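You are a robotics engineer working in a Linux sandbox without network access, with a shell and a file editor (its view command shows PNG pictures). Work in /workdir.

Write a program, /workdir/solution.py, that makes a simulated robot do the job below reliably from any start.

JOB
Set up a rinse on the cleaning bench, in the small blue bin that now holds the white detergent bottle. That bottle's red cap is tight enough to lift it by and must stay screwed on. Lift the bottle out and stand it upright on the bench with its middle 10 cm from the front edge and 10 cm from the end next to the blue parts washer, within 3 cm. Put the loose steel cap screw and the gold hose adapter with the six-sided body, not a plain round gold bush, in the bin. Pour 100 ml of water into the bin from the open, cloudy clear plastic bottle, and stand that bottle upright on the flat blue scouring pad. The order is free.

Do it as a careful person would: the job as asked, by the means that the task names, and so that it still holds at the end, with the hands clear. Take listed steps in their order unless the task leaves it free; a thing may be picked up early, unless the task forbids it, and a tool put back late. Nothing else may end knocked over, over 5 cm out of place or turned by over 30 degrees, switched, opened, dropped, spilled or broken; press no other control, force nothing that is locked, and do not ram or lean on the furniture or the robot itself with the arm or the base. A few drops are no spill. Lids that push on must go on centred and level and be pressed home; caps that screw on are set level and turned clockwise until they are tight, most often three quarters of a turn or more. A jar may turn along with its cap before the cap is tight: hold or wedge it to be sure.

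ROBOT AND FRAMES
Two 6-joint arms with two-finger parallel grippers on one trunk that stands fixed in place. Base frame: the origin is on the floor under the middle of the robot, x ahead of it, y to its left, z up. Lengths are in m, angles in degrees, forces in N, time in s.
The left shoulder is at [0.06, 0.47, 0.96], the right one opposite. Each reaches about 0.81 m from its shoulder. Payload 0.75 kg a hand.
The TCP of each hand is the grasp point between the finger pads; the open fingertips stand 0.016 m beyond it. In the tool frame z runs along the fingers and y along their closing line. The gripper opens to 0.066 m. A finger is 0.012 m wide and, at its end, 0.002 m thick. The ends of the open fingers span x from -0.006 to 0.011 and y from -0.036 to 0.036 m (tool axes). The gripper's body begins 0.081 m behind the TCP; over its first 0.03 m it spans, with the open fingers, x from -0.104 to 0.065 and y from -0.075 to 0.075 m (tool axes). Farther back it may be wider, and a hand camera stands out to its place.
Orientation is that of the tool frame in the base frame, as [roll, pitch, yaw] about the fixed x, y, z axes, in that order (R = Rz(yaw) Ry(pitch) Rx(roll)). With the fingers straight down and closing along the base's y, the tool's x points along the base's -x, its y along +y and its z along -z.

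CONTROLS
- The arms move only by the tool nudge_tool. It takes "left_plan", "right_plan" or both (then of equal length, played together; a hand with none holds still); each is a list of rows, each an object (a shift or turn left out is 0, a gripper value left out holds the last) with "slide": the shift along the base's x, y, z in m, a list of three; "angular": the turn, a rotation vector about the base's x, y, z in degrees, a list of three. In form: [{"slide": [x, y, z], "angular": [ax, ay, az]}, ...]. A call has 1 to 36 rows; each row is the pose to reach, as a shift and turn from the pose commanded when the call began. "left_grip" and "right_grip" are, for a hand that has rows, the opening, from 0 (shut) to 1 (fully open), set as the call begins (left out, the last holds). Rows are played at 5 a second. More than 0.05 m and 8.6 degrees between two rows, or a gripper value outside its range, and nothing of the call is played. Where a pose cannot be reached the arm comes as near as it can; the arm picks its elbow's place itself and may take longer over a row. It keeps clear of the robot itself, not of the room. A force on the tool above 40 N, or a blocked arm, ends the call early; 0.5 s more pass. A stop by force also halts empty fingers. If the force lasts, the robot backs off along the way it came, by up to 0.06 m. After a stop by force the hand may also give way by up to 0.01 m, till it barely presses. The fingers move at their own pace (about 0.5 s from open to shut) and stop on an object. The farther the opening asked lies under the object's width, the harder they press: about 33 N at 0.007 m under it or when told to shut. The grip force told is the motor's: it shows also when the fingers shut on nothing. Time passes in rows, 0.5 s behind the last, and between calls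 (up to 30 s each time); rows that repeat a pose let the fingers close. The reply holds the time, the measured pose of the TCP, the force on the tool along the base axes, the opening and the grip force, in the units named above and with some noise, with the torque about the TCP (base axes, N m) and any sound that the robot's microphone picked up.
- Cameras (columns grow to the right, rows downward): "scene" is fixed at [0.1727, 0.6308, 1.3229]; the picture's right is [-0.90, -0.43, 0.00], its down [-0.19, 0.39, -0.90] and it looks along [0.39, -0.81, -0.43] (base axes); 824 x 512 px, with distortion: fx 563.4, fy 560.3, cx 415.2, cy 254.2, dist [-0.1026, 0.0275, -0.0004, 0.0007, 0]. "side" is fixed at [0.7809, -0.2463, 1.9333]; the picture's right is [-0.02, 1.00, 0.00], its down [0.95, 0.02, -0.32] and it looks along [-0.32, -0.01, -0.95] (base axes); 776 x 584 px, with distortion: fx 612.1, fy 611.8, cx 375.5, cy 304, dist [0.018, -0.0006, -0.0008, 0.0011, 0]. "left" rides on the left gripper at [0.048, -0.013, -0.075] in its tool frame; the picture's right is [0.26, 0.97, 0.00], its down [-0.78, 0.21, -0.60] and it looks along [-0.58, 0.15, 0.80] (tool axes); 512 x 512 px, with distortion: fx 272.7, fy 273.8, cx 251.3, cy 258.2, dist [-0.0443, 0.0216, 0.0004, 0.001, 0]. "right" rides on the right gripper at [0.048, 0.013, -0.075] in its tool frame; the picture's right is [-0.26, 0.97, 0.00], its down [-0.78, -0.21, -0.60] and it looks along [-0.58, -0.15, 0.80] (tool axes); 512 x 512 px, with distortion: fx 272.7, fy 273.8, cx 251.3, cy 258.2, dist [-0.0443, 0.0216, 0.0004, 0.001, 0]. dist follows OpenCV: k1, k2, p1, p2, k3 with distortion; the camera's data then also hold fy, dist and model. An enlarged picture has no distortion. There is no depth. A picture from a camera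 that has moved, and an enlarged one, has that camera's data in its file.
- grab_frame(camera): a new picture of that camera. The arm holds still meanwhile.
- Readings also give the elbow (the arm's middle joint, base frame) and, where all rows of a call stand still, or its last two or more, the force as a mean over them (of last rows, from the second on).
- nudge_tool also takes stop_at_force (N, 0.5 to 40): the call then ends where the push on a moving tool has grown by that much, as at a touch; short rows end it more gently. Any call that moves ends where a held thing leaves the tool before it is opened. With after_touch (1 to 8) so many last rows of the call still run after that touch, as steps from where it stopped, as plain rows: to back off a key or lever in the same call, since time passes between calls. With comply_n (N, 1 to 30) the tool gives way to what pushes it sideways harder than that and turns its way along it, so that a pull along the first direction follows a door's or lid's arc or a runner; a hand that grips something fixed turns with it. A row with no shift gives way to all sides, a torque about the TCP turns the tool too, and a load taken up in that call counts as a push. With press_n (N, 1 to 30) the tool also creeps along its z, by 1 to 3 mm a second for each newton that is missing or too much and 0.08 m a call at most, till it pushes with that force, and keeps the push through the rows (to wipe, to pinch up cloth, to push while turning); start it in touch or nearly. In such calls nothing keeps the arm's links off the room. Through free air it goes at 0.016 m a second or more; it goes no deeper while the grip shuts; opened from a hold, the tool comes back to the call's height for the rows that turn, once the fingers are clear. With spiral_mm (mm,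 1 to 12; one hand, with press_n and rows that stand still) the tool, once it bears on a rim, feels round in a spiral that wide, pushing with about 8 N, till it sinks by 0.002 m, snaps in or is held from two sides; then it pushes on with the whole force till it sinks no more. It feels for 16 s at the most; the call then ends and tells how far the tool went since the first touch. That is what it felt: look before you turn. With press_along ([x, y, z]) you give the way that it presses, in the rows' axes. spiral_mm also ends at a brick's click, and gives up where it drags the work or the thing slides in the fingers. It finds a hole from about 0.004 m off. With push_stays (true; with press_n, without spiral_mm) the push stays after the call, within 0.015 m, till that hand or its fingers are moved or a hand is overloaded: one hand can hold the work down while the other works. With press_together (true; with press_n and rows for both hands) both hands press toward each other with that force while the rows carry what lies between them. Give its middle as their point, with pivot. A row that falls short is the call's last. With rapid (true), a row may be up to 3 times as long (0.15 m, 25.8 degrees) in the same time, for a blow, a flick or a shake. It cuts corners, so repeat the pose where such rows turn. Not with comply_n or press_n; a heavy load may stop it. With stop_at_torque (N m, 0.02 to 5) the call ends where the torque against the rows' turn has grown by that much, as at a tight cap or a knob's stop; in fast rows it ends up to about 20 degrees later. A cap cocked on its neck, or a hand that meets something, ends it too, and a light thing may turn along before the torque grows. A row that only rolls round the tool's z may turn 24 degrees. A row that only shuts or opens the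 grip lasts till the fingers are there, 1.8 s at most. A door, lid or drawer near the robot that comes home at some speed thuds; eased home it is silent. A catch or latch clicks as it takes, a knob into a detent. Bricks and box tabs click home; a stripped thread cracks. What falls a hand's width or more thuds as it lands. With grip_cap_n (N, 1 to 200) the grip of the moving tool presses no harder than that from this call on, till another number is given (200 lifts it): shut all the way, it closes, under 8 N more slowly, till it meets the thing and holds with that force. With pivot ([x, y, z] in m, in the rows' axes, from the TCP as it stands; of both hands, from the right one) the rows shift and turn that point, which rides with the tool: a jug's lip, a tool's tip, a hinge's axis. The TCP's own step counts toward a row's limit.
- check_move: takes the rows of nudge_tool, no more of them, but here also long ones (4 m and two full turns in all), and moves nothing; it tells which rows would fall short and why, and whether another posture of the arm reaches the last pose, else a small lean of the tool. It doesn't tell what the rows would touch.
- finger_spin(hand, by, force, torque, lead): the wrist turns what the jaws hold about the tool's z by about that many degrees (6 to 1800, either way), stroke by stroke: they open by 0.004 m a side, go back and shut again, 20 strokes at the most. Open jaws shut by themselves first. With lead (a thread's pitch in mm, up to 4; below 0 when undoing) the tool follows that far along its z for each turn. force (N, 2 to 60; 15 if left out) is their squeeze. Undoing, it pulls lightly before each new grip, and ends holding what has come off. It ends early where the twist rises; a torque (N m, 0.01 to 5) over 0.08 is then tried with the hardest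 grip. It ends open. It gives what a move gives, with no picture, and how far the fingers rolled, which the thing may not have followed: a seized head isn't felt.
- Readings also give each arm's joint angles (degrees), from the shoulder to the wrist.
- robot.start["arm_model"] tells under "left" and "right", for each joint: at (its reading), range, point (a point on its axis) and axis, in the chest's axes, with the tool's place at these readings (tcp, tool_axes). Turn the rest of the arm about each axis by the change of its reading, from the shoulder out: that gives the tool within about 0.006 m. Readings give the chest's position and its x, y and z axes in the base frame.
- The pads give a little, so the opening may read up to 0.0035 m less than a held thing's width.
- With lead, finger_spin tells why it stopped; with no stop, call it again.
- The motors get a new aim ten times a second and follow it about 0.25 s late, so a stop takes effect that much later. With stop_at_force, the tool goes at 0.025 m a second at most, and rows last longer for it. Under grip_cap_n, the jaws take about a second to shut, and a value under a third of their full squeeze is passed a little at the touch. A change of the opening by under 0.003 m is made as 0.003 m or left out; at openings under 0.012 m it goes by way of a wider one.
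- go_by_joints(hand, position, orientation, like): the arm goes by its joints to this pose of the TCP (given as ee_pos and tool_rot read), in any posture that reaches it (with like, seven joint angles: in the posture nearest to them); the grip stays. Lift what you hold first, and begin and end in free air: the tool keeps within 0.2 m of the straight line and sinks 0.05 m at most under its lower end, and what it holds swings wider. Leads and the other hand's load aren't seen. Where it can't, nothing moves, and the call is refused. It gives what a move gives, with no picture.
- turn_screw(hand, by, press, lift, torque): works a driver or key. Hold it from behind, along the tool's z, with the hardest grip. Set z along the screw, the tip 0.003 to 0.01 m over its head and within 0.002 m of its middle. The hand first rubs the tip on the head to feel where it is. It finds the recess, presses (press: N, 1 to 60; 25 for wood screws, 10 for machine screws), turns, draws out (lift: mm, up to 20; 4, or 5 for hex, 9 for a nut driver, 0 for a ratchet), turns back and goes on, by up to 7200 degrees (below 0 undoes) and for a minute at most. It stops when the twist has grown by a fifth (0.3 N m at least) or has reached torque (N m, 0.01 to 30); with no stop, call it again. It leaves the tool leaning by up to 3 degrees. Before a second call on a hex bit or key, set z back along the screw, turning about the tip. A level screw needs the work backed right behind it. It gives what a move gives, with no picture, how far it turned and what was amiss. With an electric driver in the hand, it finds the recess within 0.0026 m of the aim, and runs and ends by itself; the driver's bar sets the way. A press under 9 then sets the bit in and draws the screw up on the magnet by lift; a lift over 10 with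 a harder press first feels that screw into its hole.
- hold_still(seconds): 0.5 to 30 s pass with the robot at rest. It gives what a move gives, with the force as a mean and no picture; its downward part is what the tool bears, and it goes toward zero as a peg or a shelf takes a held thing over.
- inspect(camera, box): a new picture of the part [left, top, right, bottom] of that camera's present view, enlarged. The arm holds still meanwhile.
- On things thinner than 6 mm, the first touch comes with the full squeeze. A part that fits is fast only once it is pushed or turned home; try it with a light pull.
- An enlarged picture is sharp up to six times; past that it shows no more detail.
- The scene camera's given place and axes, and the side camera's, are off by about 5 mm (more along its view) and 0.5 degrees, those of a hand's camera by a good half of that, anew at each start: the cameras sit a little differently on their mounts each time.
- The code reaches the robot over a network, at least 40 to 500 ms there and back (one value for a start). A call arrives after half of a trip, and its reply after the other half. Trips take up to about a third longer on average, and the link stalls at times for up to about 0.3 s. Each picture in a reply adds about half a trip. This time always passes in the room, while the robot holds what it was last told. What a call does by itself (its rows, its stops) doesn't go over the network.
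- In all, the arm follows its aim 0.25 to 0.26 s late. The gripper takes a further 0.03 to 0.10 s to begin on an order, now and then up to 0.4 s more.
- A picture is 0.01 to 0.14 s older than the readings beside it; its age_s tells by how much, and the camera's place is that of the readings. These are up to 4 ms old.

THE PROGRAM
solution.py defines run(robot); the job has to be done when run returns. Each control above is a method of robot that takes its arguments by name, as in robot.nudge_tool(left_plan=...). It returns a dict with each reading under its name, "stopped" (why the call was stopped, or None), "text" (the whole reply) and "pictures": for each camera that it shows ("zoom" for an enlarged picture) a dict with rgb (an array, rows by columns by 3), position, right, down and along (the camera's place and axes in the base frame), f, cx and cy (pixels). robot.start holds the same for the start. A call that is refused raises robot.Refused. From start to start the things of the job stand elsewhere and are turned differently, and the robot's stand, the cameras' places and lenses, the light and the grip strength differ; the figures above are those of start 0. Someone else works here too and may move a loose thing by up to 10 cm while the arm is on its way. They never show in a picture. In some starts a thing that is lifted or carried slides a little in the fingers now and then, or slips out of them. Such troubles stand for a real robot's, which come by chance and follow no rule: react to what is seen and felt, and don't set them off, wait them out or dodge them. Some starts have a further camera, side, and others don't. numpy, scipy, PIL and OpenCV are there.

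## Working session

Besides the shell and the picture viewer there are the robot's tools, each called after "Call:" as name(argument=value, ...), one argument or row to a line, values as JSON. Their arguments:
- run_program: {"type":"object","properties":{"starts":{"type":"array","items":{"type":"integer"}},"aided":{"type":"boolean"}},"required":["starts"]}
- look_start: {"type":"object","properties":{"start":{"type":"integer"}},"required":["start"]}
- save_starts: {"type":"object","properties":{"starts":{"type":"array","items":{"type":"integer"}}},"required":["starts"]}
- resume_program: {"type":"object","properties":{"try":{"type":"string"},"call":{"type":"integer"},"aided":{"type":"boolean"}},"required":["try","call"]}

Start 0 reads:
clock: 0.0
left_ee_pos: [0.2826, 0.0654, 1.086]
left_tool_rot: [179.4, -0.3, 179.9]
left_ft_force: [0.0, -1.2, 1.1]
left_moment: [0.08, 0.03, 0.0]
left_width: 0.066
left_finger_force: 0.2
left_joint angles: [61.2, 23.3, 0.0, 52.5, 0.0, 104.9, 61.0]
left_elbow: [0.1429, 0.3179, 1.212]
right_ee_pos: [0.2924, -0.7482, 1.0741]
right_tool_rot: [178.3, -1.6, 180.0]
right_ft_force: [0.1, -0.1, -0.6]
right_moment: [0.06, 0.04, 0.01]
right_width: 0.066
right_finger_force: 0.2
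right_joint angles: [-50.1, 2.2, 0.0, 84.6, -0.1, 95.5, -50.1]
right_elbow: [0.1059, -0.5251, 1.2571]
chest position: [0.0, 0.0, 0.9601]
chest axes: [[1.0, 0.0004, 0.0], [-0.0004, 1.0, 0.0], [0.0, 0.0, 1.0]]
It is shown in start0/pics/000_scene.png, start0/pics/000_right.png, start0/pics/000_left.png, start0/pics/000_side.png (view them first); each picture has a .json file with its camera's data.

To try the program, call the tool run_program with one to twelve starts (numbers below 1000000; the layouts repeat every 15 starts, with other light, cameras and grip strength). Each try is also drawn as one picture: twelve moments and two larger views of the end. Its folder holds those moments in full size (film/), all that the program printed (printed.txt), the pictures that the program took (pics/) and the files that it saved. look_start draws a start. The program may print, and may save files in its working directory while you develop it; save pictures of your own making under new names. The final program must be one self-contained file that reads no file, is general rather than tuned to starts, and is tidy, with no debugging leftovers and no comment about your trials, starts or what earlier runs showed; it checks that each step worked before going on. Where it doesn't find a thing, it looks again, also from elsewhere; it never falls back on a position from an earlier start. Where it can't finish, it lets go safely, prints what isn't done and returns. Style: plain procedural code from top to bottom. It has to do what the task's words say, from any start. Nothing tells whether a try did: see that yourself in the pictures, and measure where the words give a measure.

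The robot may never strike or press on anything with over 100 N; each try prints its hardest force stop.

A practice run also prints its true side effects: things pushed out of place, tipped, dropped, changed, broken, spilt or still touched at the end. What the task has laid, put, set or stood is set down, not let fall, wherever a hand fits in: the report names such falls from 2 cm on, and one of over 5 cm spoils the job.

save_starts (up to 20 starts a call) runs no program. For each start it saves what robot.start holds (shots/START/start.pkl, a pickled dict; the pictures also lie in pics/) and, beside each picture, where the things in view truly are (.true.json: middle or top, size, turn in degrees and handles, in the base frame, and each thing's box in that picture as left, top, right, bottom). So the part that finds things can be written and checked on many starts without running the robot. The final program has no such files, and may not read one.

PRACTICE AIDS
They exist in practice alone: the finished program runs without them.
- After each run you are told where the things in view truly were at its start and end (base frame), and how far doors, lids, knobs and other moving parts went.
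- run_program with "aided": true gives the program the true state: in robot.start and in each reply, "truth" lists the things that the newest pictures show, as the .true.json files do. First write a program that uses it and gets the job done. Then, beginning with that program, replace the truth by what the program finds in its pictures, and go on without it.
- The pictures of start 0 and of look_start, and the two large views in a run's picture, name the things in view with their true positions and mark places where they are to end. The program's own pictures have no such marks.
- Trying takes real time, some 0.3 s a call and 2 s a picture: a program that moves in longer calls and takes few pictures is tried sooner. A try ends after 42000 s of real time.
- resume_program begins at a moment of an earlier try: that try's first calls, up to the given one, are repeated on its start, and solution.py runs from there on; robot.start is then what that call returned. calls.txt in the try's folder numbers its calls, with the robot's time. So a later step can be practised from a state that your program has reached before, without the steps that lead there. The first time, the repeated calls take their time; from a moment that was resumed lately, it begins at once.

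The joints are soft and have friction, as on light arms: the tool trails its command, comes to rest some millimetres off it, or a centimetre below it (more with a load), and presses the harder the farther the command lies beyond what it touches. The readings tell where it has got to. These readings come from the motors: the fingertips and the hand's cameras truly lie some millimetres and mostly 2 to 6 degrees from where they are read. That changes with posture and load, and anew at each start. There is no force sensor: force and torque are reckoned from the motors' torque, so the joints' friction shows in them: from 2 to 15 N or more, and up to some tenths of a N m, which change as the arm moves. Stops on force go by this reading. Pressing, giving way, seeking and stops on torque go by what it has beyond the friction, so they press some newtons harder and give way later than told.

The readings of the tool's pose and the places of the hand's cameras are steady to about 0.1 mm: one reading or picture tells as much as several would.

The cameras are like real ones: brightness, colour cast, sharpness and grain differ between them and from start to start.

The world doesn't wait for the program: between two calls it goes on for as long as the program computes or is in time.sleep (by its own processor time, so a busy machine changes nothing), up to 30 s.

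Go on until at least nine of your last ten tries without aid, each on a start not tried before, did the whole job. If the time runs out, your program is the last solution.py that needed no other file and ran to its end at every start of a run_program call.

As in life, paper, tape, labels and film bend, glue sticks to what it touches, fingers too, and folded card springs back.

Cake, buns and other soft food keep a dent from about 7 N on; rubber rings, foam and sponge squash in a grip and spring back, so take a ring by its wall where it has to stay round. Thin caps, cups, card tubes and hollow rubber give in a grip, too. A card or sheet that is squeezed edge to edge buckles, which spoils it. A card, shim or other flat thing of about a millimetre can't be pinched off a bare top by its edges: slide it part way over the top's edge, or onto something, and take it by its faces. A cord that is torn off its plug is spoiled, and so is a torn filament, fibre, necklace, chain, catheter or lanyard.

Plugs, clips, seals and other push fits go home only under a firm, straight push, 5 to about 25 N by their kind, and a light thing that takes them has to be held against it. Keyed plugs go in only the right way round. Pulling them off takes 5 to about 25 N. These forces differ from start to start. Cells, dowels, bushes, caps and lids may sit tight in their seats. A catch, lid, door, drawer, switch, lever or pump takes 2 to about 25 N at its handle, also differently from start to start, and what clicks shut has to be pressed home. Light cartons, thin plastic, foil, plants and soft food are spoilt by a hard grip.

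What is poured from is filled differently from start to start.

```bash
cd /workdir; ls -laR . | head -60; nproc; free -g; python3 -c "import sys,cv2,numpy,scipy;print(sys.version,cv2.__version__,numpy.__version__,scipy.__version__)"; pip list 2>/dev/null
```

```text
.:
total 16
drwxr-xr-x  4 agent agent 4096 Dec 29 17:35 .
drwxr-xr-x 22 root  root  4096 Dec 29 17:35 ..
drwxr-xr-x  2 agent agent 4096 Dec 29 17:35 pics
drwxr-xr-x  3 agent agent 4096 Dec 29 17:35 start0

./pics:
total 8
drwxr-xr-x 2 agent agent 4096 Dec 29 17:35 .
drwxr-xr-x 4 agent agent 4096 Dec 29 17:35 ..

./start0:
total 12
drwxr-xr-x 3 agent agent 4096 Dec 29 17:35 .
drwxr-xr-x 4 agent agent 4096 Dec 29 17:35 ..
drwxr-xr-x 2 agent agent 4096 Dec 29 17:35 pics

./start0/pics:
total 1668
drwxr-xr-x 2 agent agent   4096 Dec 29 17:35 .
drwxr-xr-x 3 agent agent   4096 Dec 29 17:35 ..
-rw-r--r-- 1 agent agent    274 Jan  1  1970 000_left.json
-rw-r--r-- 1 agent agent 285245 Jan  1  1970 000_left.png
-rw-r--r-- 1 agent agent    276 Jan  1  1970 000_right.json
-rw-r--r-- 1 agent agent 298839 Jan  1  1970 000_right.png
-rw-r--r-- 1 agent agent    277 Jan  1  1970 000_scene.json
-rw-r--r-- 1 agent agent 493978 Jan  1  1970 000_scene.png
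-rw-r--r-- 1 agent agent    276 Jan  1  1970 000_side.json
-rw-r--r-- 1 agent agent 601362 Jan  1  1970 000_side.png
2
               total        used        free      shared  buff/cache   available
Mem:               3           0           3           0           0           3
Swap:              0           0           0
3.13.15 (main, Aug  5 2026, 12:25:43) [GCC 15.3.0] 4.12.0 2.3.5 1.16.1
```

View /workdir/start0/pics/000_scene.png

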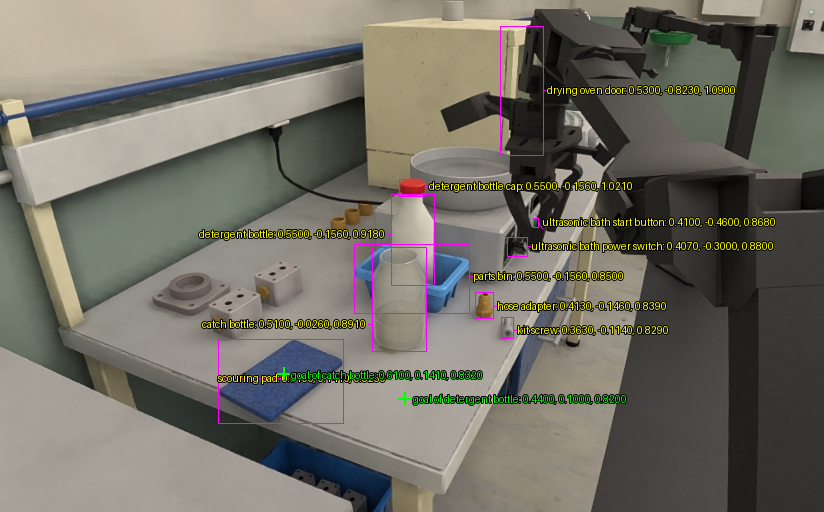

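View /workdir/start0/pics/000_side.png

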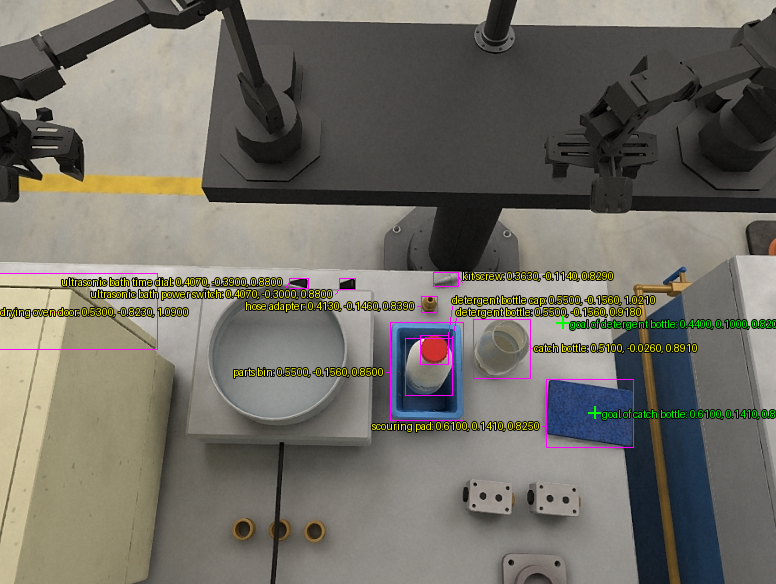

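View /workdir/start0/pics/000_left.png

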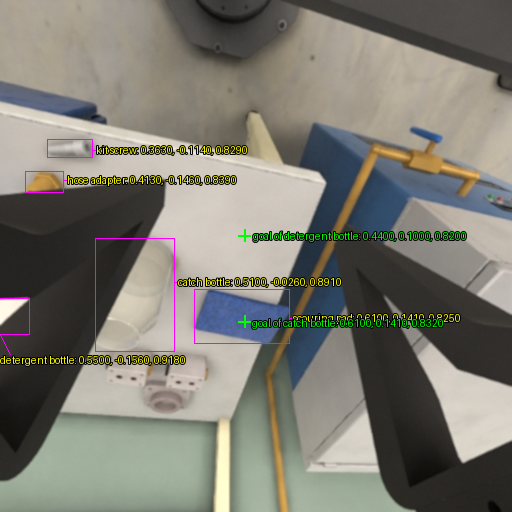

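View /workdir/start0/pics/000_right.png

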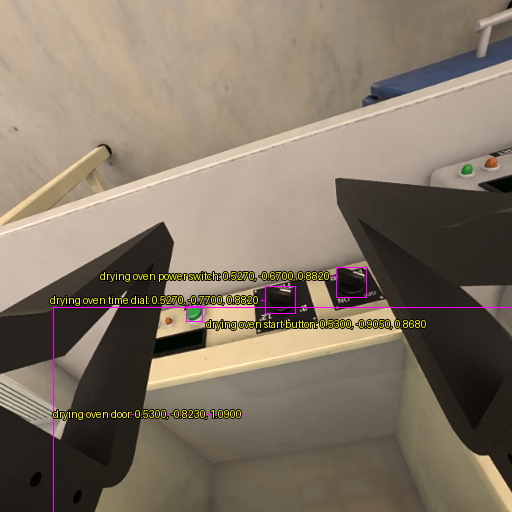

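Call:
save_starts(
  starts=[0,1,2,3,4,5,6,7,8,9,10,11,12,13,14,15,16,17,18,19],
)

```text
shots/0: start.pkl, pics/000_scene.true.json, pics/000_right.true.json, pics/000_left.true.json, pics/000_side.true.json
shots/1: start.pkl, pics/000_scene.true.json, pics/000_right.true.json, pics/000_left.true.json, pics/000_side.true.json
shots/2: start.pkl, pics/000_scene.true.json, pics/000_right.true.json, pics/000_left.true.json, pics/000_side.true.json
shots/3: start.pkl, pics/000_scene.true.json, pics/000_right.true.json, pics/000_left.true.json, pics/000_side.true.json
shots/4: start.pkl, pics/000_scene.true.json, pics/000_right.true.json, pics/000_left.true.json, pics/000_side.true.json
shots/5: start.pkl, pics/000_scene.true.json, pics/000_right.true.json, pics/000_left.true.json, pics/000_side.true.json
shots/6: start.pkl, pics/000_scene.true.json, pics/000_right.true.json, pics/000_left.true.json, pics/000_side.true.json
shots/7: start.pkl, pics/000_scene.true.json, pics/000_right.true.json, pics/000_left.true.json, pics/000_side.true.json
shots/8: start.pkl, pics/000_scene.true.json, pics/000_right.true.json, pics/000_left.true.json, pics/000_side.true.json
shots/9: start.pkl, pics/000_scene.true.json, pics/000_right.true.json, pics/000_left.true.json, pics/000_side.true.json
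shots/10: start.pkl, pics/000_scene.true.json, pics/000_right.true.json, pics/000_left.true.json, pics/000_side.true.json
shots/11: start.pkl, pics/000_scene.true.json, pics/000_right.true.json, pics/000_left.true.json, pics/000_side.true.json
shots/12: start.pkl, pics/000_scene.true.json, pics/000_right.true.json, pics/000_left.true.json, pics/000_side.true.json
shots/13: start.pkl, pics/000_scene.true.json, pics/000_right.true.json, pics/000_left.true.json, pics/000_side.true.json
shots/14: start.pkl, pics/000_scene.true.json, pics/000_right.true.json, pics/000_left.true.json, pics/000_side.true.json
shots/15: start.pkl, pics/000_scene.true.json, pics/000_right.true.json, pics/000_left.true.json, pics/000_side.true.json
shots/16: start.pkl, pics/000_scene.true.json, pics/000_right.true.json, pics/000_left.true.json, pics/000_side.true.json
shots/17: start.pkl, pics/000_scene.true.json, pics/000_right.true.json, pics/000_left.true.json, pics/000_side.true.json
shots/18: start.pkl, pics/000_scene.true.json, pics/000_right.true.json, pics/000_left.true.json, pics/000_side.true.json
shots/19: start.pkl, pics/000_scene.true.json, pics/000_right.true.json, pics/000_left.true.json, pics/000_side.true.json
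```

```bash
cd /workdir; cat start0/pics/*.json; echo; ls -R shots | head -40
```

```text
{"position": [0.2346, 0.0527, 1.1613], "right": [-0.2537, 0.9672, 0.0106], "down": [0.7794, 0.1979, 0.5945], "along": [0.5728, 0.1591, -0.8041], "f": 272.7, "cx": 251.3, "cy": 258.2, "fy": 273.8, "dist": [-0.0443, 0.0216, 0.0004, 0.001, 0], "model": "radial", "age_s": 0.02}{"position": [0.2462, -0.7379, 1.1497], "right": [0.2576, 0.966, 0.0217], "down": [0.7916, -0.2238, 0.5686], "along": [0.5541, -0.1293, -0.8223], "f": 272.7, "cx": 251.3, "cy": 258.2, "fy": 273.8, "dist": [-0.0443, 0.0216, 0.0004, 0.001, 0], "model": "radial", "age_s": 0.033}{"position": [0.1727, 0.6308, 1.3229], "right": [-0.9037, -0.4281, 0.0], "down": [-0.1857, 0.3921, -0.901], "along": [0.3857, -0.8143, -0.4338], "f": 563.4, "cx": 415.2, "cy": 254.2, "fy": 560.3, "dist": [-0.1026, 0.0275, -0.0004, 0.0007, 0], "model": "radial", "age_s": 0.086}{"position": [0.7809, -0.2463, 1.9333], "right": [-0.023, 0.9997, 0.0], "down": [0.9486, 0.0218, -0.3159], "along": [-0.3158, -0.0073, -0.9488], "f": 612.1, "cx": 375.5, "cy": 304.0, "fy": 611.8, "dist": [0.018, -0.0006, -0.0008, 0.0011, 0], "model": "radial", "age_s": 0.078}
shots:
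0
1
10
11
12
13
14
15
16
17
18
19
2
3
4
5
6
7
8
9

shots/0:
pics
start.pkl

shots/0/pics:
000_left.json
000_left.png
000_left.true.json
000_right.json
000_right.png
000_right.true.json
000_scene.json
000_scene.png
000_scene.true.json
000_side.json
000_side.png
000_side.true.json
```

```bash
cd /workdir; cat shots/0/pics/000_scene.true.json; echo; python3 -c "
import pickle
s=pickle.load(open('shots/0/start.pkl','rb'))
for k,v in s.items():
    if k=='pictures':
        for c,p in v.items(): print(c,{a:(b if a!='rgb' else b.shape) for a,b in p.items()})
    else: print(k,':',v)
"
```

```text
{"time_s": 0.0, "things": [{"name": "detergent bottle", "centre": [0.55, -0.156, 0.918], "size": [0.072, 0.07, 0.19], "yaw": 90.0, "tilt": 0, "foot_top_z": [0.823, 1.013], "box": [391, 194, 434, 285]}, {"name": "cleaning bench top", "top": [0.51, 0.0, 0.82], "size": [0.3, 0.28], "yaw": -90.0}, {"name": "hose adapter", "centre": [0.413, -0.146, 0.839], "size": [0.031, 0.027, 0.038], "yaw": 33.0, "tilt": 0, "foot_top_z": [0.82, 0.858], "box": [475, 292, 493, 318]}, {"name": "parts bin", "centre": [0.55, -0.156, 0.85], "size": [0.125, 0.17, 0.06], "yaw": 90.0, "tilt": 0, "foot_top_z": [0.82, 0.88], "box": [354, 244, 469, 313]}, {"name": "kit screw", "centre": [0.363, -0.114, 0.829], "size": [0.046, 0.017, 0.018], "yaw": -73.0, "tilt": 0, "foot_top_z": [0.82, 0.838], "box": [501, 317, 513, 338]}, {"name": "catch bottle", "centre": [0.51, -0.026, 0.891], "size": [0.08, 0.079, 0.142], "yaw": 90.0, "tilt": 0, "foot_top_z": [0.82, 0.962], "box": [372, 247, 426, 351]}, {"name": "scouring pad", "centre": [0.61, 0.141, 0.825], "size": [0.15, 0.1, 0.009], "yaw": 83.0, "tilt": 0, "foot_top_z": [0.82, 0.829], "box": [218, 339, 343, 423]}, {"name": "drying oven door", "centre": [0.53, -0.823, 1.09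], "handles": [[0.482, -1.01, 1.09]], "moves": "turns", "axis": [0.0, 0.0, -1.0], "pivot": [0.522, -0.61, 0.94], "now": 0.0, "shut_open": [0.0, 105.0], "box": [500, 26, 543, 155]}, {"name": "drying oven time dial", "centre": [0.527, -0.77, 0.882], "handles": [[0.518, -0.77, 0.882]], "moves": "turns", "axis": [1.0, 0.0, 0.0], "pivot": [0.54, -0.77, 0.882], "now": -0.0, "shut_open": [0.0, 120.0]}, {"name": "drying oven power switch", "centre": [0.527, -0.67, 0.882], "handles": [[0.518, -0.67, 0.882]], "moves": "turns", "axis": [1.0, 0.0, 0.0], "pivot": [0.54, -0.67, 0.882], "now": -0.0, "shut_open": [0.0, 90.0]}, {"name": "drying oven start button", "centre": [0.53, -0.905, 0.868], "handles": [[0.524, -0.905, 0.868]], "moves": "slides", "axis": [1.0, 0.0, 0.0], "now": -0.0, "shut_open": [0.0, 0.004]}, {"name": "detergent bottle cap", "centre": [0.55, -0.156, 1.021], "size": [0.041, 0.041, 0.016], "yaw": 90.0, "tilt": 0, "foot_top_z": [1.013, 1.029], "box": [399, 179, 425, 196]}, {"name": "ultrasonic bath start button", "centre": [0.41, -0.46, 0.868], "handles": [[0.404, -0.46, 0.868]], "moves": "slides", "axis": [1.0, 0.0, 0.0], "now": -0.0, "shut_open": [0.0, 0.004], "box": [533, 218, 538, 227]}, {"name": "ultrasonic bath time dial", "centre": [0.407, -0.39, 0.88], "handles": [[0.398, -0.39, 0.88]], "moves": "turns", "axis": [1.0, 0.0, 0.0], "pivot": [0.42, -0.39, 0.88], "now": -0.0, "shut_open": [0.0, 120.0]}, {"name": "ultrasonic bath power switch", "centre": [0.407, -0.3, 0.88], "handles": [[0.398, -0.3, 0.88]], "moves": "turns", "axis": [1.0, 0.0, 0.0], "pivot": [0.42, -0.3, 0.88], "now": -0.0, "shut_open": [0.0, 90.0], "box": [507, 237, 527, 256]}]}
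stopped : None
text : clock: 0.0
left_ee_pos: [0.2826, 0.0654, 1.086]
left_tool_rot: [179.4, -0.3, 179.9]
left_ft_force: [0.0, -1.2, 1.1]
left_moment: [0.08, 0.03, 0.0]
left_width: 0.066
left_finger_force: 0.2
left_joint angles: [61.2, 23.3, 0.0, 52.5, 0.0, 104.9, 61.0]
left_elbow: [0.1429, 0.3179, 1.212]
right_ee_pos: [0.2924, -0.7482, 1.0741]
right_tool_rot: [178.3, -1.6, 180.0]
right_ft_force: [0.1, -0.1, -0.6]
right_moment: [0.06, 0.04, 0.01]
right_width: 0.066
right_finger_force: 0.2
right_joint angles: [-50.1, 2.2, 0.0, 84.6, -0.1, 95.5, -50.1]
right_elbow: [0.1059, -0.5251, 1.2571]
chest position: [0.0, 0.0, 0.9601]
chest axes: [[1.0, 0.0004, 0.0], [-0.0004, 1.0, 0.0], [0.0, 0.0, 1.0]]
clock : 0.0
left_ee_pos : [0.2826, 0.0654, 1.086]
left_tool_rot : [179.4, -0.3, 179.9]
left_ft_force : [0.0, -1.2, 1.1]
left_moment : [0.08, 0.03, 0.0]
left_width : 0.066
left_finger_force : 0.2
left_joint angles : [61.2, 23.3, 0.0, 52.5, 0.0, 104.9, 61.0]
left_elbow : [0.1429, 0.3179, 1.212]
right_ee_pos : [0.2924, -0.7482, 1.0741]
right_tool_rot : [178.3, -1.6, 180.0]
right_ft_force : [0.1, -0.1, -0.6]
right_moment : [0.06, 0.04, 0.01]
right_width : 0.066
right_finger_force : 0.2
right_joint angles : [-50.1, 2.2, 0.0, 84.6, -0.1, 95.5, -50.1]
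right_elbow : [0.1059, -0.5251, 1.2571]
chest position : [0.0, 0.0, 0.9601]
chest axes : [[1.0, 0.0004, 0.0], [-0.0004, 1.0, 0.0], [0.0, 0.0, 1.0]]
scene {'position': array([0.1727, 0.6308, 1.3229]), 'right': array([-0.9037, -0.4281,  0.    ]), 'down': array([-0.1857,  0.3921, -0.901 ]), 'along': array([ 0.3857, -0.8143, -0.4338]), 'f': 563.4, 'cx': 415.2, 'cy': 254.2, 'fy': 560.3, 'dist': array([-0.1026,  0.0275, -0.0004,  0.0007,  0.    ]), 'model': 'radial', 'age_s': 0.086, 'rgb': (512, 824, 3)}
right {'position': array([ 0.2462, -0.7379,  1.1497]), 'right': array([0.2576, 0.966 , 0.0217]), 'down': array([ 0.7916, -0.2238,  0.5686]), 'along': array([ 0.5541, -0.1293, -0.8223]), 'f': 272.7, 'cx': 251.3, 'cy': 258.2, 'fy': 273.8, 'dist': array([-0.0443,  0.0216,  0.0004,  0.001 ,  0.    ]), 'model': 'radial', 'age_s': 0.033, 'rgb': (512, 512, 3)}
left {'position': array([0.2346, 0.0527, 1.1613]), 'right': array([-0.2537,  0.9672,  0.0106]), 'down': array([0.7794, 0.1979, 0.5945]), 'along': array([ 0.5728,  0.1591, -0.8041]), 'f': 272.7, 'cx': 251.3, 'cy': 258.2, 'fy': 273.8, 'dist': array([-0.0443,  0.0216,  0.0004,  0.001 ,  0.    ]), 'model': 'radial', 'age_s': 0.02, 'rgb': (512, 512, 3)}
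side {'position': array([ 0.7809, -0.2463,  1.9333]), 'right': array([-0.023 ,  0.9997,  0.    ]), 'down': array([ 0.9486,  0.0218, -0.3159]), 'along': array([-0.3158, -0.0073, -0.9488]), 'f': 612.1, 'cx': 375.5, 'cy': 304.0, 'fy': 611.8, 'dist': array([ 0.018 , -0.0006, -0.0008,  0.0011,  0.    ]), 'model': 'radial', 'age_s': 0.078, 'rgb': (584, 776, 3)}
arm_model : {'left': {'at': [61.17, 23.29, 0.01, 52.45, 0.03, 104.9, 61.02], 'range': [[-175.0, 175.0], [-104.0, 70.0], [0.0, 0.0], [2.0, 178.0], [-175.0, 175.0], [-105.0, 126.0], [-175.0, 175.0]], 'point': [[0.06, 0.47, -0.0481], [0.06, 0.47, 0.0], [0.06, 0.47, 0.0], [0.1436, 0.3182, 0.252], [0.2371, 0.1483, 0.3012], [0.2838, 0.0634, 0.3259], [0.2832, 0.0645, 0.2211]], 'axis': [[0.0, 0.0, -1.0], [0.876, 0.4822, 0.0], [0.0, 0.0, 0.0], [0.876, 0.4822, 0.0], [-0.4674, 0.8491, -0.2462], [0.8761, 0.4821, -0.0005], [0.0059, -0.0097, 0.9999]], 'slides': [False, False, False, False, False, False, False], 'tcp': [0.2827, 0.0654, 0.1261], 'tool_axes': [[-1.0, 0.0018, 0.0051], [0.0019, 1.0, 0.0097], [-0.0051, 0.0097, -0.9999]]}, 'right': {'at': [-50.12, 2.23, 0.0, 84.63, -0.14, 95.5, -50.11], 'range': [[-175.0, 175.0], [-104.0, 70.0], [0.0, 0.0], [2.0, 178.0], [-175.0, 175.0], [-105.0, 126.0], [-175.0, 175.0]], 'point': [[0.06, -0.47, -0.048], [0.06, -0.47, 0.0], [0.06, -0.47, 0.0], [0.1056, -0.5246, 0.2975], [0.2337, -0.6779, 0.3084], [0.2977, -0.7545, 0.3139], [0.2948, -0.7513, 0.2092]], 'axis': [[0.0, 0.0, 1.0], [0.7673, 0.6412, 0.0], [0.0, 0.0, 0.0], [0.7673, 0.6412, 0.0], [0.6403, -0.7662, 0.0547], [0.7674, 0.6411, -0.0025], [-0.0284, 0.0301, -0.9991]], 'slides': [False, False, False, False, False, False, False], 'tcp': [0.2921, -0.7485, 0.1143], 'tool_axes': [[-0.9996, 0.0006, 0.0276], [0.0014, 0.9995, 0.03], [-0.0276, 0.0301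, -0.9992]]}}
```

```bash
cd /workdir; mkdir -p dev; cat > dev/summ.py <<'E'
import pickle,json,glob,numpy as np
for i in range(20):
    s=pickle.load(open(f'shots/{i}/start.pkl','rb'))
    T={}
    for f in glob.glob(f'shots/{i}/pics/*.true.json'):
        for t in json.load(open(f))['things']: T[t['name']]=t
    print(i,list(s['pictures']),'L',s['left_ee_pos'],'R',s['right_ee_pos'], 'chest',s['chest position'], 'scene',s['pictures']['scene']['position'],s['pictures']['scene']['along'],s['pictures']['scene']['rgb'].shape)
    for n in ['cleaning bench top','parts bin','detergent bottle','detergent bottle cap','catch bottle','scouring pad','hose adapter','kit screw','ultrasonic bath power switch']:
        t=T.get(n)
        if t: print('    ',n,t.get('centre',t.get('top')),t.get('size'),t.get('yaw'),t.get('tilt'))
    o=set(T)-set(['cleaning bench top','parts bin','detergent bottle','detergent bottle cap','catch bottle','scouring pad','hose adapter','kit screw'])
    print('    other',[x for x in o if not x.startswith(('ultra','drying'))])
E
python3 dev/summ.py
```

```text
0 ['scene', 'right', 'left', 'side'] L [0.2826, 0.0654, 1.086] R [0.2924, -0.7482, 1.0741] chest [0.0, 0.0, 0.9601] scene [0.1727 0.6308 1.3229] [ 0.3857 -0.8143 -0.4338] (512, 824, 3)
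     cleaning bench top [0.51, 0.0, 0.82] [0.3, 0.28] -90.0 None
     parts bin [0.55, -0.156, 0.85] [0.125, 0.17, 0.06] 90.0 0
     detergent bottle [0.55, -0.156, 0.918] [0.072, 0.07, 0.19] 90.0 0
     detergent bottle cap [0.55, -0.156, 1.021] [0.041, 0.041, 0.016] 90.0 0
     catch bottle [0.51, -0.026, 0.891] [0.08, 0.079, 0.142] 90.0 0
     scouring pad [0.61, 0.141, 0.825] [0.15, 0.1, 0.009] 83.0 0
     hose adapter [0.413, -0.146, 0.839] [0.031, 0.027, 0.038] 33.0 0
     kit screw [0.363, -0.114, 0.829] [0.046, 0.017, 0.018] -73.0 0
     ultrasonic bath power switch [0.407, -0.3, 0.88] None None None
    other []
1 ['scene', 'right', 'left', 'side'] L [0.2739, 0.0968, 1.0856] R [0.2731, -0.0986, 1.0856] chest [0.0001, -0.0001, 0.9599] scene [0.4219 0.806  1.212 ] [ 0.0477 -0.9574 -0.2849] (512, 824, 3)
     cleaning bench top [0.51, 0.05, 0.82] [0.3, 0.28] -90.0 None
     parts bin [0.634, -0.08, 0.85] [0.125, 0.17, 0.06] 90.0 0
     detergent bottle [0.634, -0.08, 0.918] [0.072, 0.07, 0.19] 90.0 0
     detergent bottle cap [0.634, -0.08, 1.021] [0.041, 0.041, 0.016] 90.0 0
     catch bottle [0.581, 0.096, 0.891] [0.08, 0.079, 0.142] -85.0 0
     scouring pad [0.714, 0.14, 0.825] [0.15, 0.1, 0.009] 180.0 0
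     hose adapter [0.426, -0.047, 0.839] [0.031, 0.027, 0.038] -86.0 0
     kit screw [0.514, -0.03, 0.829] [0.046, 0.017, 0.018] -40.0 0
     ultrasonic bath power switch [0.407, -0.25, 0.88] None None None
    other []
2 ['scene', 'right', 'left', 'side'] L [0.3084, 0.1731, 1.0865] R [0.355, -0.6808, 1.0678] chest [0.0002, 0.0, 0.96] scene [0.3655 0.7118 1.3193] [-0.0126 -0.8801 -0.4745] (512, 824, 3)
     cleaning bench top [0.46, 0.1, 0.82] [0.3, 0.28] -90.0 None
     parts bin [0.47, -0.03, 0.85] [0.125, 0.17, 0.06] 90.0 0
     detergent bottle [0.47, -0.03, 0.918] [0.072, 0.07, 0.19] 90.0 0
     detergent bottle cap [0.47, -0.03, 1.021] [0.041, 0.041, 0.016] 90.0 0
     catch bottle [0.43, 0.1, 0.891] [0.08, 0.079, 0.142] 90.0 0
     scouring pad [0.544, 0.215, 0.825] [0.15, 0.1, 0.009] -174.0 0
     hose adapter [0.356, 0.06, 0.839] [0.031, 0.027, 0.038] -99.0 0
     kit screw [0.321, -0.03, 0.829] [0.046, 0.017, 0.018] -170.0 0
     ultrasonic bath power switch [0.357, -0.2, 0.88] None None None
    other ['oily valve block']
3 ['scene', 'right', 'left', 'side'] L [0.3129, 0.1655, 1.0857] R [0.3135, -0.1654, 1.1124] chest [-0.0, -0.0, 0.9601] scene [0.4579 1.082  1.3484] [-0.0743 -0.9445 -0.3199] (512, 824, 3)
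     cleaning bench top [0.46, 0.05, 0.82] [0.3, 0.28] -90.0 None
     parts bin [0.5, -0.109, 0.85] [0.125, 0.17, 0.06] 90.0 0
     detergent bottle [0.5, -0.109, 0.918] [0.072, 0.07, 0.19] 90.0 0
     detergent bottle cap [0.5, -0.109, 1.021] [0.041, 0.041, 0.016] 90.0 0
     catch bottle [0.46, 0.021, 0.891] [0.08, 0.079, 0.142] 90.0 0
     scouring pad [0.571, 0.138, 0.825] [0.15, 0.1, 0.009] -10.0 0
     hose adapter [0.314, 0.105, 0.839] [0.031, 0.027, 0.038] -53.0 0
     kit screw [0.35, -0.076, 0.829] [0.046, 0.017, 0.018] 76.0 0
     ultrasonic bath power switch [0.357, -0.25, 0.88] None None None
    other []
4 ['scene', 'right', 'left', 'side'] L [0.3068, 0.177, 1.124] R [0.3522, -0.6828, 1.0832] chest [-0.0, 0.0001, 0.9601] scene [0.2475 0.7688 1.1676] [ 0.1537 -0.9521 -0.2645] (512, 824, 3)
     cleaning bench top [0.46, 0.1, 0.82] [0.3, 0.28] -90.0 None
     parts bin [0.5, -0.061, 0.85] [0.125, 0.17, 0.06] 90.0 0
     detergent bottle [0.5, -0.061, 0.918] [0.072, 0.07, 0.19] 90.0 0
     detergent bottle cap [0.5, -0.061, 1.021] [0.041, 0.041, 0.016] 90.0 0
     catch bottle [0.46, 0.069, 0.891] [0.08, 0.079, 0.142] 90.0 0
     scouring pad [0.536, 0.215, 0.825] [0.15, 0.1, 0.009] -53.0 0
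     hose adapter [0.311, 0.146, 0.839] [0.031, 0.027, 0.038] 128.0 0
     kit screw [0.361, -0.014, 0.829] [0.046, 0.017, 0.018] 126.0 0
    other []
5 ['scene', 'right', 'left', 'side'] L [0.2781, 0.082, 1.0855] R [0.4464, -0.5343, 1.2312] chest [-0.0004, 0.0001, 0.9601] scene [0.6427 0.6866 1.1533] [-0.3974 -0.8806 -0.2583] (512, 824, 3)
     cleaning bench top [0.46, 0.05, 0.82] [0.3, 0.28] -90.0 None
     parts bin [0.5, -0.135, 0.85] [0.125, 0.17, 0.06] 90.0 0
     detergent bottle [0.5, -0.135, 0.918] [0.072, 0.07, 0.19] 90.0 0
     detergent bottle cap [0.5, -0.135, 1.021] [0.041, 0.041, 0.016] 90.0 0
     catch bottle [0.46, -0.005, 0.891] [0.08, 0.079, 0.142] 90.0 0
     scouring pad [0.54, 0.153, 0.825] [0.15, 0.1, 0.009] -86.0 0
     hose adapter [0.311, 0.052, 0.839] [0.031, 0.027, 0.038] -84.0 0
     kit screw [0.324, -0.09, 0.829] [0.046, 0.017, 0.018] 107.0 0
     ultrasonic bath power switch [0.357, -0.25, 0.88] None None None
    other []
6 ['scene', 'right', 'left', 'side'] L [0.2822, 0.0683, 1.0856] R [0.2855, -0.2106, 1.1562] chest [0.0001, -0.0003, 0.96] scene [0.2186 0.7014 1.2698] [ 0.2056 -0.906  -0.37  ] (512, 824, 3)
     cleaning bench top [0.46, 0.0, 0.82] [0.3, 0.28] -90.0 None
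     parts bin [0.5, -0.17, 0.85] [0.125, 0.17, 0.06] 90.0 0
     detergent bottle [0.5, -0.17, 0.918] [0.072, 0.07, 0.19] 90.0 0
     detergent bottle cap [0.5, -0.17, 1.021] [0.041, 0.041, 0.016] 90.0 0
     catch bottle [0.477, -0.028, 0.891] [0.08, 0.079, 0.142] 176.0 0
     scouring pad [0.572, 0.144, 0.824] [0.15, 0.1, 0.009] 22.0 0
     hose adapter [0.33, -0.085, 0.839] [0.031, 0.027, 0.038] 123.0 0
     kit screw [0.336, -0.155, 0.829] [0.046, 0.017, 0.018] 65.0 0
     ultrasonic bath power switch [0.357, -0.3, 0.88] None None None
    other []
7 ['scene', 'right', 'left', 'side'] L [0.2727, 0.0999, 1.0862] R [0.2641, -0.1201, 1.0858] chest [0.0001, 0.0001, 0.9601] scene [0.6739 0.6839 1.2866] [-0.4045 -0.8288 -0.3865] (512, 824, 3)
     cleaning bench top [0.46, 0.05, 0.82] [0.3, 0.28] -90.0 None
     parts bin [0.46, -0.08, 0.85] [0.125, 0.17, 0.06] 90.0 0
     detergent bottle [0.46, -0.08, 0.918] [0.072, 0.07, 0.19] 90.0 0
     detergent bottle cap [0.46, -0.08, 1.021] [0.041, 0.041, 0.016] 90.0 0
     catch bottle [0.42, 0.05, 0.891] [0.08, 0.079, 0.142] 90.0 0
     scouring pad [0.556, 0.081, 0.825] [0.15, 0.1, 0.009] -76.0 0
     hose adapter [0.32, 0.108, 0.839] [0.031, 0.027, 0.038] 121.0 0
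     kit screw [0.311, -0.056, 0.829] [0.046, 0.017, 0.018] 164.0 0
     ultrasonic bath power switch [0.357, -0.25, 0.88] None None None
    other []
8 ['scene', 'right', 'left', 'side'] L [0.2682, 0.1104, 1.1127] R [0.262, -0.1242, 1.1231] chest [0.0, 0.0001, 0.9599] scene [0.6363 0.7824 1.1874] [-0.3118 -0.9137 -0.2605] (512, 824, 3)
     cleaning bench top [0.46, 0.05, 0.82] [0.3, 0.28] -90.0 None
     parts bin [0.53, -0.08, 0.85] [0.125, 0.17, 0.06] 90.0 0
     detergent bottle [0.53, -0.08, 0.918] [0.072, 0.07, 0.19] 90.0 0
     detergent bottle cap [0.53, -0.08, 1.021] [0.041, 0.041, 0.016] 90.0 0
     catch bottle [0.49, 0.05, 0.891] [0.08, 0.079, 0.142] 90.0 0
     scouring pad [0.602, 0.192, 0.825] [0.15, 0.1, 0.009] -98.0 0
     hose adapter [0.339, 0.021, 0.839] [0.031, 0.027, 0.038] 4.0 0
     kit screw [0.404, -0.021, 0.829] [0.046, 0.017, 0.018] -54.0 0
     ultrasonic bath power switch [0.357, -0.25, 0.88] None None None
    other []
9 ['scene', 'right', 'left', 'side'] L [0.2939, 0.1974, 1.126] R [0.2833, -0.6198, 1.0788] chest [0.0, 0.0001, 0.96] scene [-0.3543  0.3928  1.2235] [ 0.7998 -0.5287 -0.2843] (512, 824, 3)
     cleaning bench top [0.46, 0.1, 0.82] [0.3, 0.28] -90.0 None
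     parts bin [0.467, -0.03, 0.85] [0.125, 0.17, 0.06] 90.0 0
     detergent bottle [0.467, -0.03, 0.918] [0.072, 0.07, 0.19] 90.0 0
     detergent bottle cap [0.467, -0.03, 1.021] [0.041, 0.041, 0.016] 90.0 0
     catch bottle [0.427, 0.1, 0.891] [0.08, 0.079, 0.142] 90.0 0
     scouring pad [0.586, 0.206, 0.825] [0.15, 0.1, 0.009] -89.0 0
     hose adapter [0.316, 0.117, 0.839] [0.031, 0.027, 0.038] 68.0 0
     kit screw [0.317, 0.008, 0.829] [0.046, 0.017, 0.018] 35.0 0
    other []
10 ['scene', 'right', 'left', 'side'] L [0.269, 0.1089, 1.0859] R [0.3387, -0.6997, 1.11] chest [-0.0, -0.0, 0.9601] scene [0.4693 0.7319 1.2389] [-0.1472 -0.9145 -0.3767] (512, 824, 3)
     cleaning bench top [0.46, 0.1, 0.82] [0.3, 0.28] -90.0 None
     parts bin [0.5, -0.075, 0.85] [0.125, 0.17, 0.06] 90.0 0
     detergent bottle [0.5, -0.075, 0.918] [0.072, 0.07, 0.19] 90.0 0
     detergent bottle cap [0.5, -0.075, 1.021] [0.041, 0.041, 0.016] 90.0 0
     catch bottle [0.483, 0.058, 0.891] [0.08, 0.079, 0.142] -146.0 0
     scouring pad [0.559, 0.204, 0.825] [0.15, 0.1, 0.009] 163.0 0
     hose adapter [0.311, 0.016, 0.839] [0.031, 0.027, 0.038] -40.0 0
     kit screw [0.348, -0.042, 0.829] [0.046, 0.017, 0.018] -68.0 0
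     ultrasonic bath power switch [0.357, -0.2, 0.88] None None None
    other []
11 ['scene', 'right', 'left', 'side'] L [0.2716, 0.1024, 1.0856] R [0.3084, -0.174, 1.0863] chest [-0.0, 0.0001, 0.96] scene [0.7975 0.5765 1.2108] [-0.5566 -0.768  -0.3168] (512, 824, 3)
     cleaning bench top [0.46, 0.0, 0.82] [0.3, 0.28] -90.0 None
     parts bin [0.5, -0.17, 0.85] [0.125, 0.17, 0.06] 90.0 0
     detergent bottle [0.5, -0.17, 0.918] [0.072, 0.07, 0.19] 90.0 0
     detergent bottle cap [0.5, -0.17, 1.021] [0.041, 0.041, 0.016] 90.0 0
     catch bottle [0.482, 0.027, 0.891] [0.08, 0.079, 0.142] -96.0 0
     scouring pad [0.591, 0.061, 0.825] [0.15, 0.1, 0.009] -92.0 0
     hose adapter [0.356, 0.009, 0.839] [0.031, 0.027, 0.038] 123.0 0
     kit screw [0.363, -0.069, 0.829] [0.046, 0.017, 0.018] 122.0 0
     ultrasonic bath power switch [0.357, -0.3, 0.88] None None None
    other ['cleaning bench clean rag drawer']
12 ['scene', 'right', 'left', 'side'] L [0.28, 0.0762, 1.0847] R [0.2347, -0.6733, 1.1194] chest [-0.0, 0.0001, 0.9601] scene [0.5281 0.5883 1.395 ] [-0.208  -0.804  -0.5571] (512, 824, 3)
     cleaning bench top [0.46, 0.0, 0.82] [0.3, 0.28] -90.0 None
     parts bin [0.544, -0.13, 0.85] [0.125, 0.17, 0.06] 90.0 0
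     detergent bottle [0.544, -0.13, 0.918] [0.072, 0.07, 0.19] 90.0 0
     detergent bottle cap [0.544, -0.13, 1.021] [0.041, 0.041, 0.016] 90.0 0
     catch bottle [0.504, 0.0, 0.891] [0.08, 0.079, 0.142] 90.0 0
     scouring pad [0.624, 0.09, 0.825] [0.15, 0.1, 0.009] -180.0 0
     hose adapter [0.404, -0.107, 0.839] [0.031, 0.027, 0.038] 162.0 0
     kit screw [0.316, -0.141, 0.829] [0.046, 0.017, 0.018] -114.0 0
     ultrasonic bath power switch [0.357, -0.3, 0.88] None None None
    other []
13 ['scene', 'right', 'left', 'side'] L [0.2819, 0.0695, 1.1113] R [0.3016, -0.1862, 1.0871] chest [0.0001, -0.0001, 0.96] scene [0.3276 0.714  1.2629] [ 0.0426 -0.9273 -0.3718] (512, 824, 3)
     cleaning bench top [0.46, 0.0, 0.82] [0.3, 0.28] -90.0 None
     parts bin [0.5, -0.17, 0.85] [0.125, 0.17, 0.06] 90.0 0
     detergent bottle [0.5, -0.17, 0.918] [0.072, 0.07, 0.19] 90.0 0
     detergent bottle cap [0.5, -0.17, 1.021] [0.041, 0.041, 0.016] 90.0 0
     catch bottle [0.473, -0.023, 0.891] [0.08, 0.079, 0.142] -87.0 0
     scouring pad [0.57, 0.122, 0.825] [0.15, 0.1, 0.009] 114.0 0
     hose adapter [0.345, -0.048, 0.839] [0.031, 0.027, 0.038] 142.0 0
     kit screw [0.374, -0.127, 0.829] [0.046, 0.017, 0.018] 68.0 0
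     ultrasonic bath power switch [0.357, -0.3, 0.88] None None None
    other ['cleaning bench clean rag drawer']
14 ['scene', 'right', 'left', 'side'] L [0.2771, 0.0853, 1.0857] R [0.3865, -0.5843, 1.1248] chest [0.0001, 0.0002, 0.96] scene [0.2345 0.6763 1.1945] [ 0.1728 -0.9336 -0.314 ] (512, 824, 3)
     cleaning bench top [0.46, 0.05, 0.82] [0.3, 0.28] -90.0 None
     parts bin [0.5, -0.116, 0.85] [0.125, 0.17, 0.06] 90.0 0
     detergent bottle [0.5, -0.116, 0.918] [0.072, 0.07, 0.19] 90.0 0
     detergent bottle cap [0.5, -0.116, 1.021] [0.041, 0.041, 0.016] 90.0 0
     catch bottle [0.453, 0.027, 0.891] [0.08, 0.079, 0.142] 91.0 0
     scouring pad [0.59, 0.072, 0.825] [0.15, 0.1, 0.009] -180.0 0
     hose adapter [0.358, -0.043, 0.839] [0.031, 0.027, 0.038] -100.0 0
     kit screw [0.368, -0.102, 0.829] [0.046, 0.017, 0.018] -73.0 0
     ultrasonic bath power switch [0.357, -0.25, 0.88] None None None
    other []
15 ['scene', 'right', 'left', 'side'] L [0.2805, 0.074, 1.1098] R [0.2922, -0.7483, 1.0857] chest [0.0002, 0.0001, 0.9598] scene [0.5939 0.6701 1.2647] [-0.2634 -0.8731 -0.4103] (512, 824, 3)
     cleaning bench top [0.51, 0.0, 0.82] [0.3, 0.28] -90.0 None
     parts bin [0.55, -0.156, 0.85] [0.125, 0.17, 0.06] 90.0 0
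     detergent bottle [0.55, -0.156, 0.918] [0.072, 0.07, 0.19] 90.0 0
     detergent bottle cap [0.55, -0.156, 1.021] [0.041, 0.041, 0.016] 90.0 0
     catch bottle [0.51, -0.026, 0.891] [0.08, 0.079, 0.142] 90.0 0
     scouring pad [0.61, 0.141, 0.825] [0.15, 0.1, 0.009] 83.0 0
     hose adapter [0.413, -0.146, 0.839] [0.031, 0.027, 0.038] 33.0 0
     kit screw [0.363, -0.114, 0.829] [0.046, 0.017, 0.018] -74.0 0
    other []
16 ['scene', 'right', 'left', 'side'] L [0.2753, 0.0925, 1.0856] R [0.332, -0.7139, 1.0754] chest [0.0001, -0.0002, 0.96] scene [0.3028 1.0037 1.315 ] [ 0.1589 -0.9351 -0.3167] (512, 824, 3)
     cleaning bench top [0.51, 0.05, 0.82] [0.3, 0.28] -90.0 None
     parts bin [0.634, -0.08, 0.85] [0.125, 0.17, 0.06] 90.0 0
     detergent bottle [0.634, -0.08, 0.918] [0.072, 0.07, 0.19] 90.0 0
     detergent bottle cap [0.634, -0.08, 1.021] [0.041, 0.041, 0.016] 90.0 0
     catch bottle [0.581, 0.096, 0.891] [0.08, 0.079, 0.142] -85.0 0
     scouring pad [0.714, 0.14, 0.825] [0.15, 0.1, 0.009] -180.0 0
     hose adapter [0.426, -0.047, 0.839] [0.031, 0.027, 0.038] -86.0 0
     kit screw [0.514, -0.03, 0.829] [0.046, 0.017, 0.018] -40.0 0
     ultrasonic bath power switch [0.407, -0.25, 0.88] None None None
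    other []
17 ['scene', 'right', 'left', 'side'] L [0.3027, 0.1838, 1.1122] R [0.2746, -0.0929, 1.0851] chest [0.0001, -0.0002, 0.9598] scene [0.4119 0.8243 1.2482] [-0.0597 -0.9378 -0.342 ] (512, 824, 3)
     cleaning bench top [0.46, 0.1, 0.82] [0.3, 0.28] -90.0 None
     parts bin [0.47, -0.03, 0.85] [0.125, 0.17, 0.06] 90.0 0
     detergent bottle [0.47, -0.03, 0.918] [0.072, 0.07, 0.19] 90.0 0
     detergent bottle cap [0.47, -0.03, 1.021] [0.041, 0.041, 0.016] 90.0 0
     catch bottle [0.43, 0.1, 0.891] [0.08, 0.079, 0.142] 90.0 0
     scouring pad [0.544, 0.215, 0.825] [0.15, 0.1, 0.009] -174.0 0
     hose adapter [0.356, 0.06, 0.839] [0.031, 0.027, 0.038] -99.0 0
     kit screw [0.321, -0.03, 0.829] [0.046, 0.017, 0.018] -170.0 0
     ultrasonic bath power switch [0.357, -0.2, 0.88] None None None
    other []
18 ['scene', 'right', 'left', 'side'] L [0.2666, 0.1137, 1.0858] R [0.324, -0.714, 1.0808] chest [-0.0001, -0.0002, 0.9601] scene [0.8708 0.8996 1.371 ] [-0.4668 -0.8055 -0.365 ] (512, 824, 3)
     cleaning bench top [0.46, 0.05, 0.82] [0.3, 0.28] -90.0 None
     parts bin [0.5, -0.109, 0.85] [0.125, 0.17, 0.06] 90.0 0
     detergent bottle [0.5, -0.109, 0.918] [0.072, 0.07, 0.19] 90.0 0
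     detergent bottle cap [0.5, -0.109, 1.021] [0.041, 0.041, 0.016] 90.0 0
     catch bottle [0.46, 0.021, 0.891] [0.08, 0.079, 0.142] 90.0 0
     scouring pad [0.571, 0.138, 0.825] [0.15, 0.1, 0.009] -10.0 0
     hose adapter [0.314, 0.105, 0.839] [0.031, 0.027, 0.038] -53.0 0
     kit screw [0.35, -0.076, 0.829] [0.046, 0.017, 0.018] 76.0 0
     ultrasonic bath power switch [0.357, -0.25, 0.88] None None None
    other []
19 ['scene', 'right', 'left', 'side'] L [0.2882, 0.2058, 1.1202] R [0.3531, -0.6834, 1.0833] chest [-0.0, -0.0001, 0.9598] scene [-0.3152  0.4381  1.2987] [ 0.7499 -0.5513 -0.3656] (512, 824, 3)
     cleaning bench top [0.46, 0.1, 0.82] [0.3, 0.28] -90.0 None
     parts bin [0.5, -0.061, 0.85] [0.125, 0.17, 0.06] 90.0 0
     detergent bottle [0.5, -0.061, 0.918] [0.072, 0.07, 0.19] 90.0 0
     detergent bottle cap [0.5, -0.061, 1.021] [0.041, 0.041, 0.016] 90.0 0
     catch bottle [0.46, 0.069, 0.891] [0.08, 0.079, 0.142] 90.0 0
     scouring pad [0.536, 0.215, 0.825] [0.15, 0.1, 0.009] -53.0 0
     hose adapter [0.311, 0.146, 0.839] [0.031, 0.027, 0.038] 128.0 0
     kit screw [0.361, -0.014, 0.829] [0.046, 0.017, 0.018] 126.0 0
    other []
```

```bash
cd /workdir; cat > dev/mont.py <<'E'
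import pickle,sys,cv2,numpy as np
cam=sys.argv[1]; ids=[int(a) for a in sys.argv[3:]]
ims=[]
for i in ids:
    s=pickle.load(open(f'shots/{i}/start.pkl','rb'))
    im=s['pictures'][cam]['rgb'][:,:,::-1].copy()
    im=cv2.resize(im,(640,int(640*im.shape[0]/im.shape[1])),interpolation=cv2.INTER_AREA)
    cv2.putText(im,str(i),(5,25),0,0.9,(0,0,255),2); ims.append(im)
h=max(i.shape[0] for i in ims)
ims=[np.pad(i,((0,h-i.shape[0]),(0,0),(0,0))) for i in ims]
while len(ims)%3: ims.append(ims[0]*0)
cv2.imwrite(sys.argv[2],np.vstack([np.hstack(ims[k:k+3]) for k in range(0,len(ims),3)]))
E
python3 dev/mont.py scene dev/m1.png 0 1 2 3 4 5 6 7 8; python3 dev/mont.py scene dev/m2.png 9 10 11 12 13 14 15 16 17
```

```text
(no output)
```

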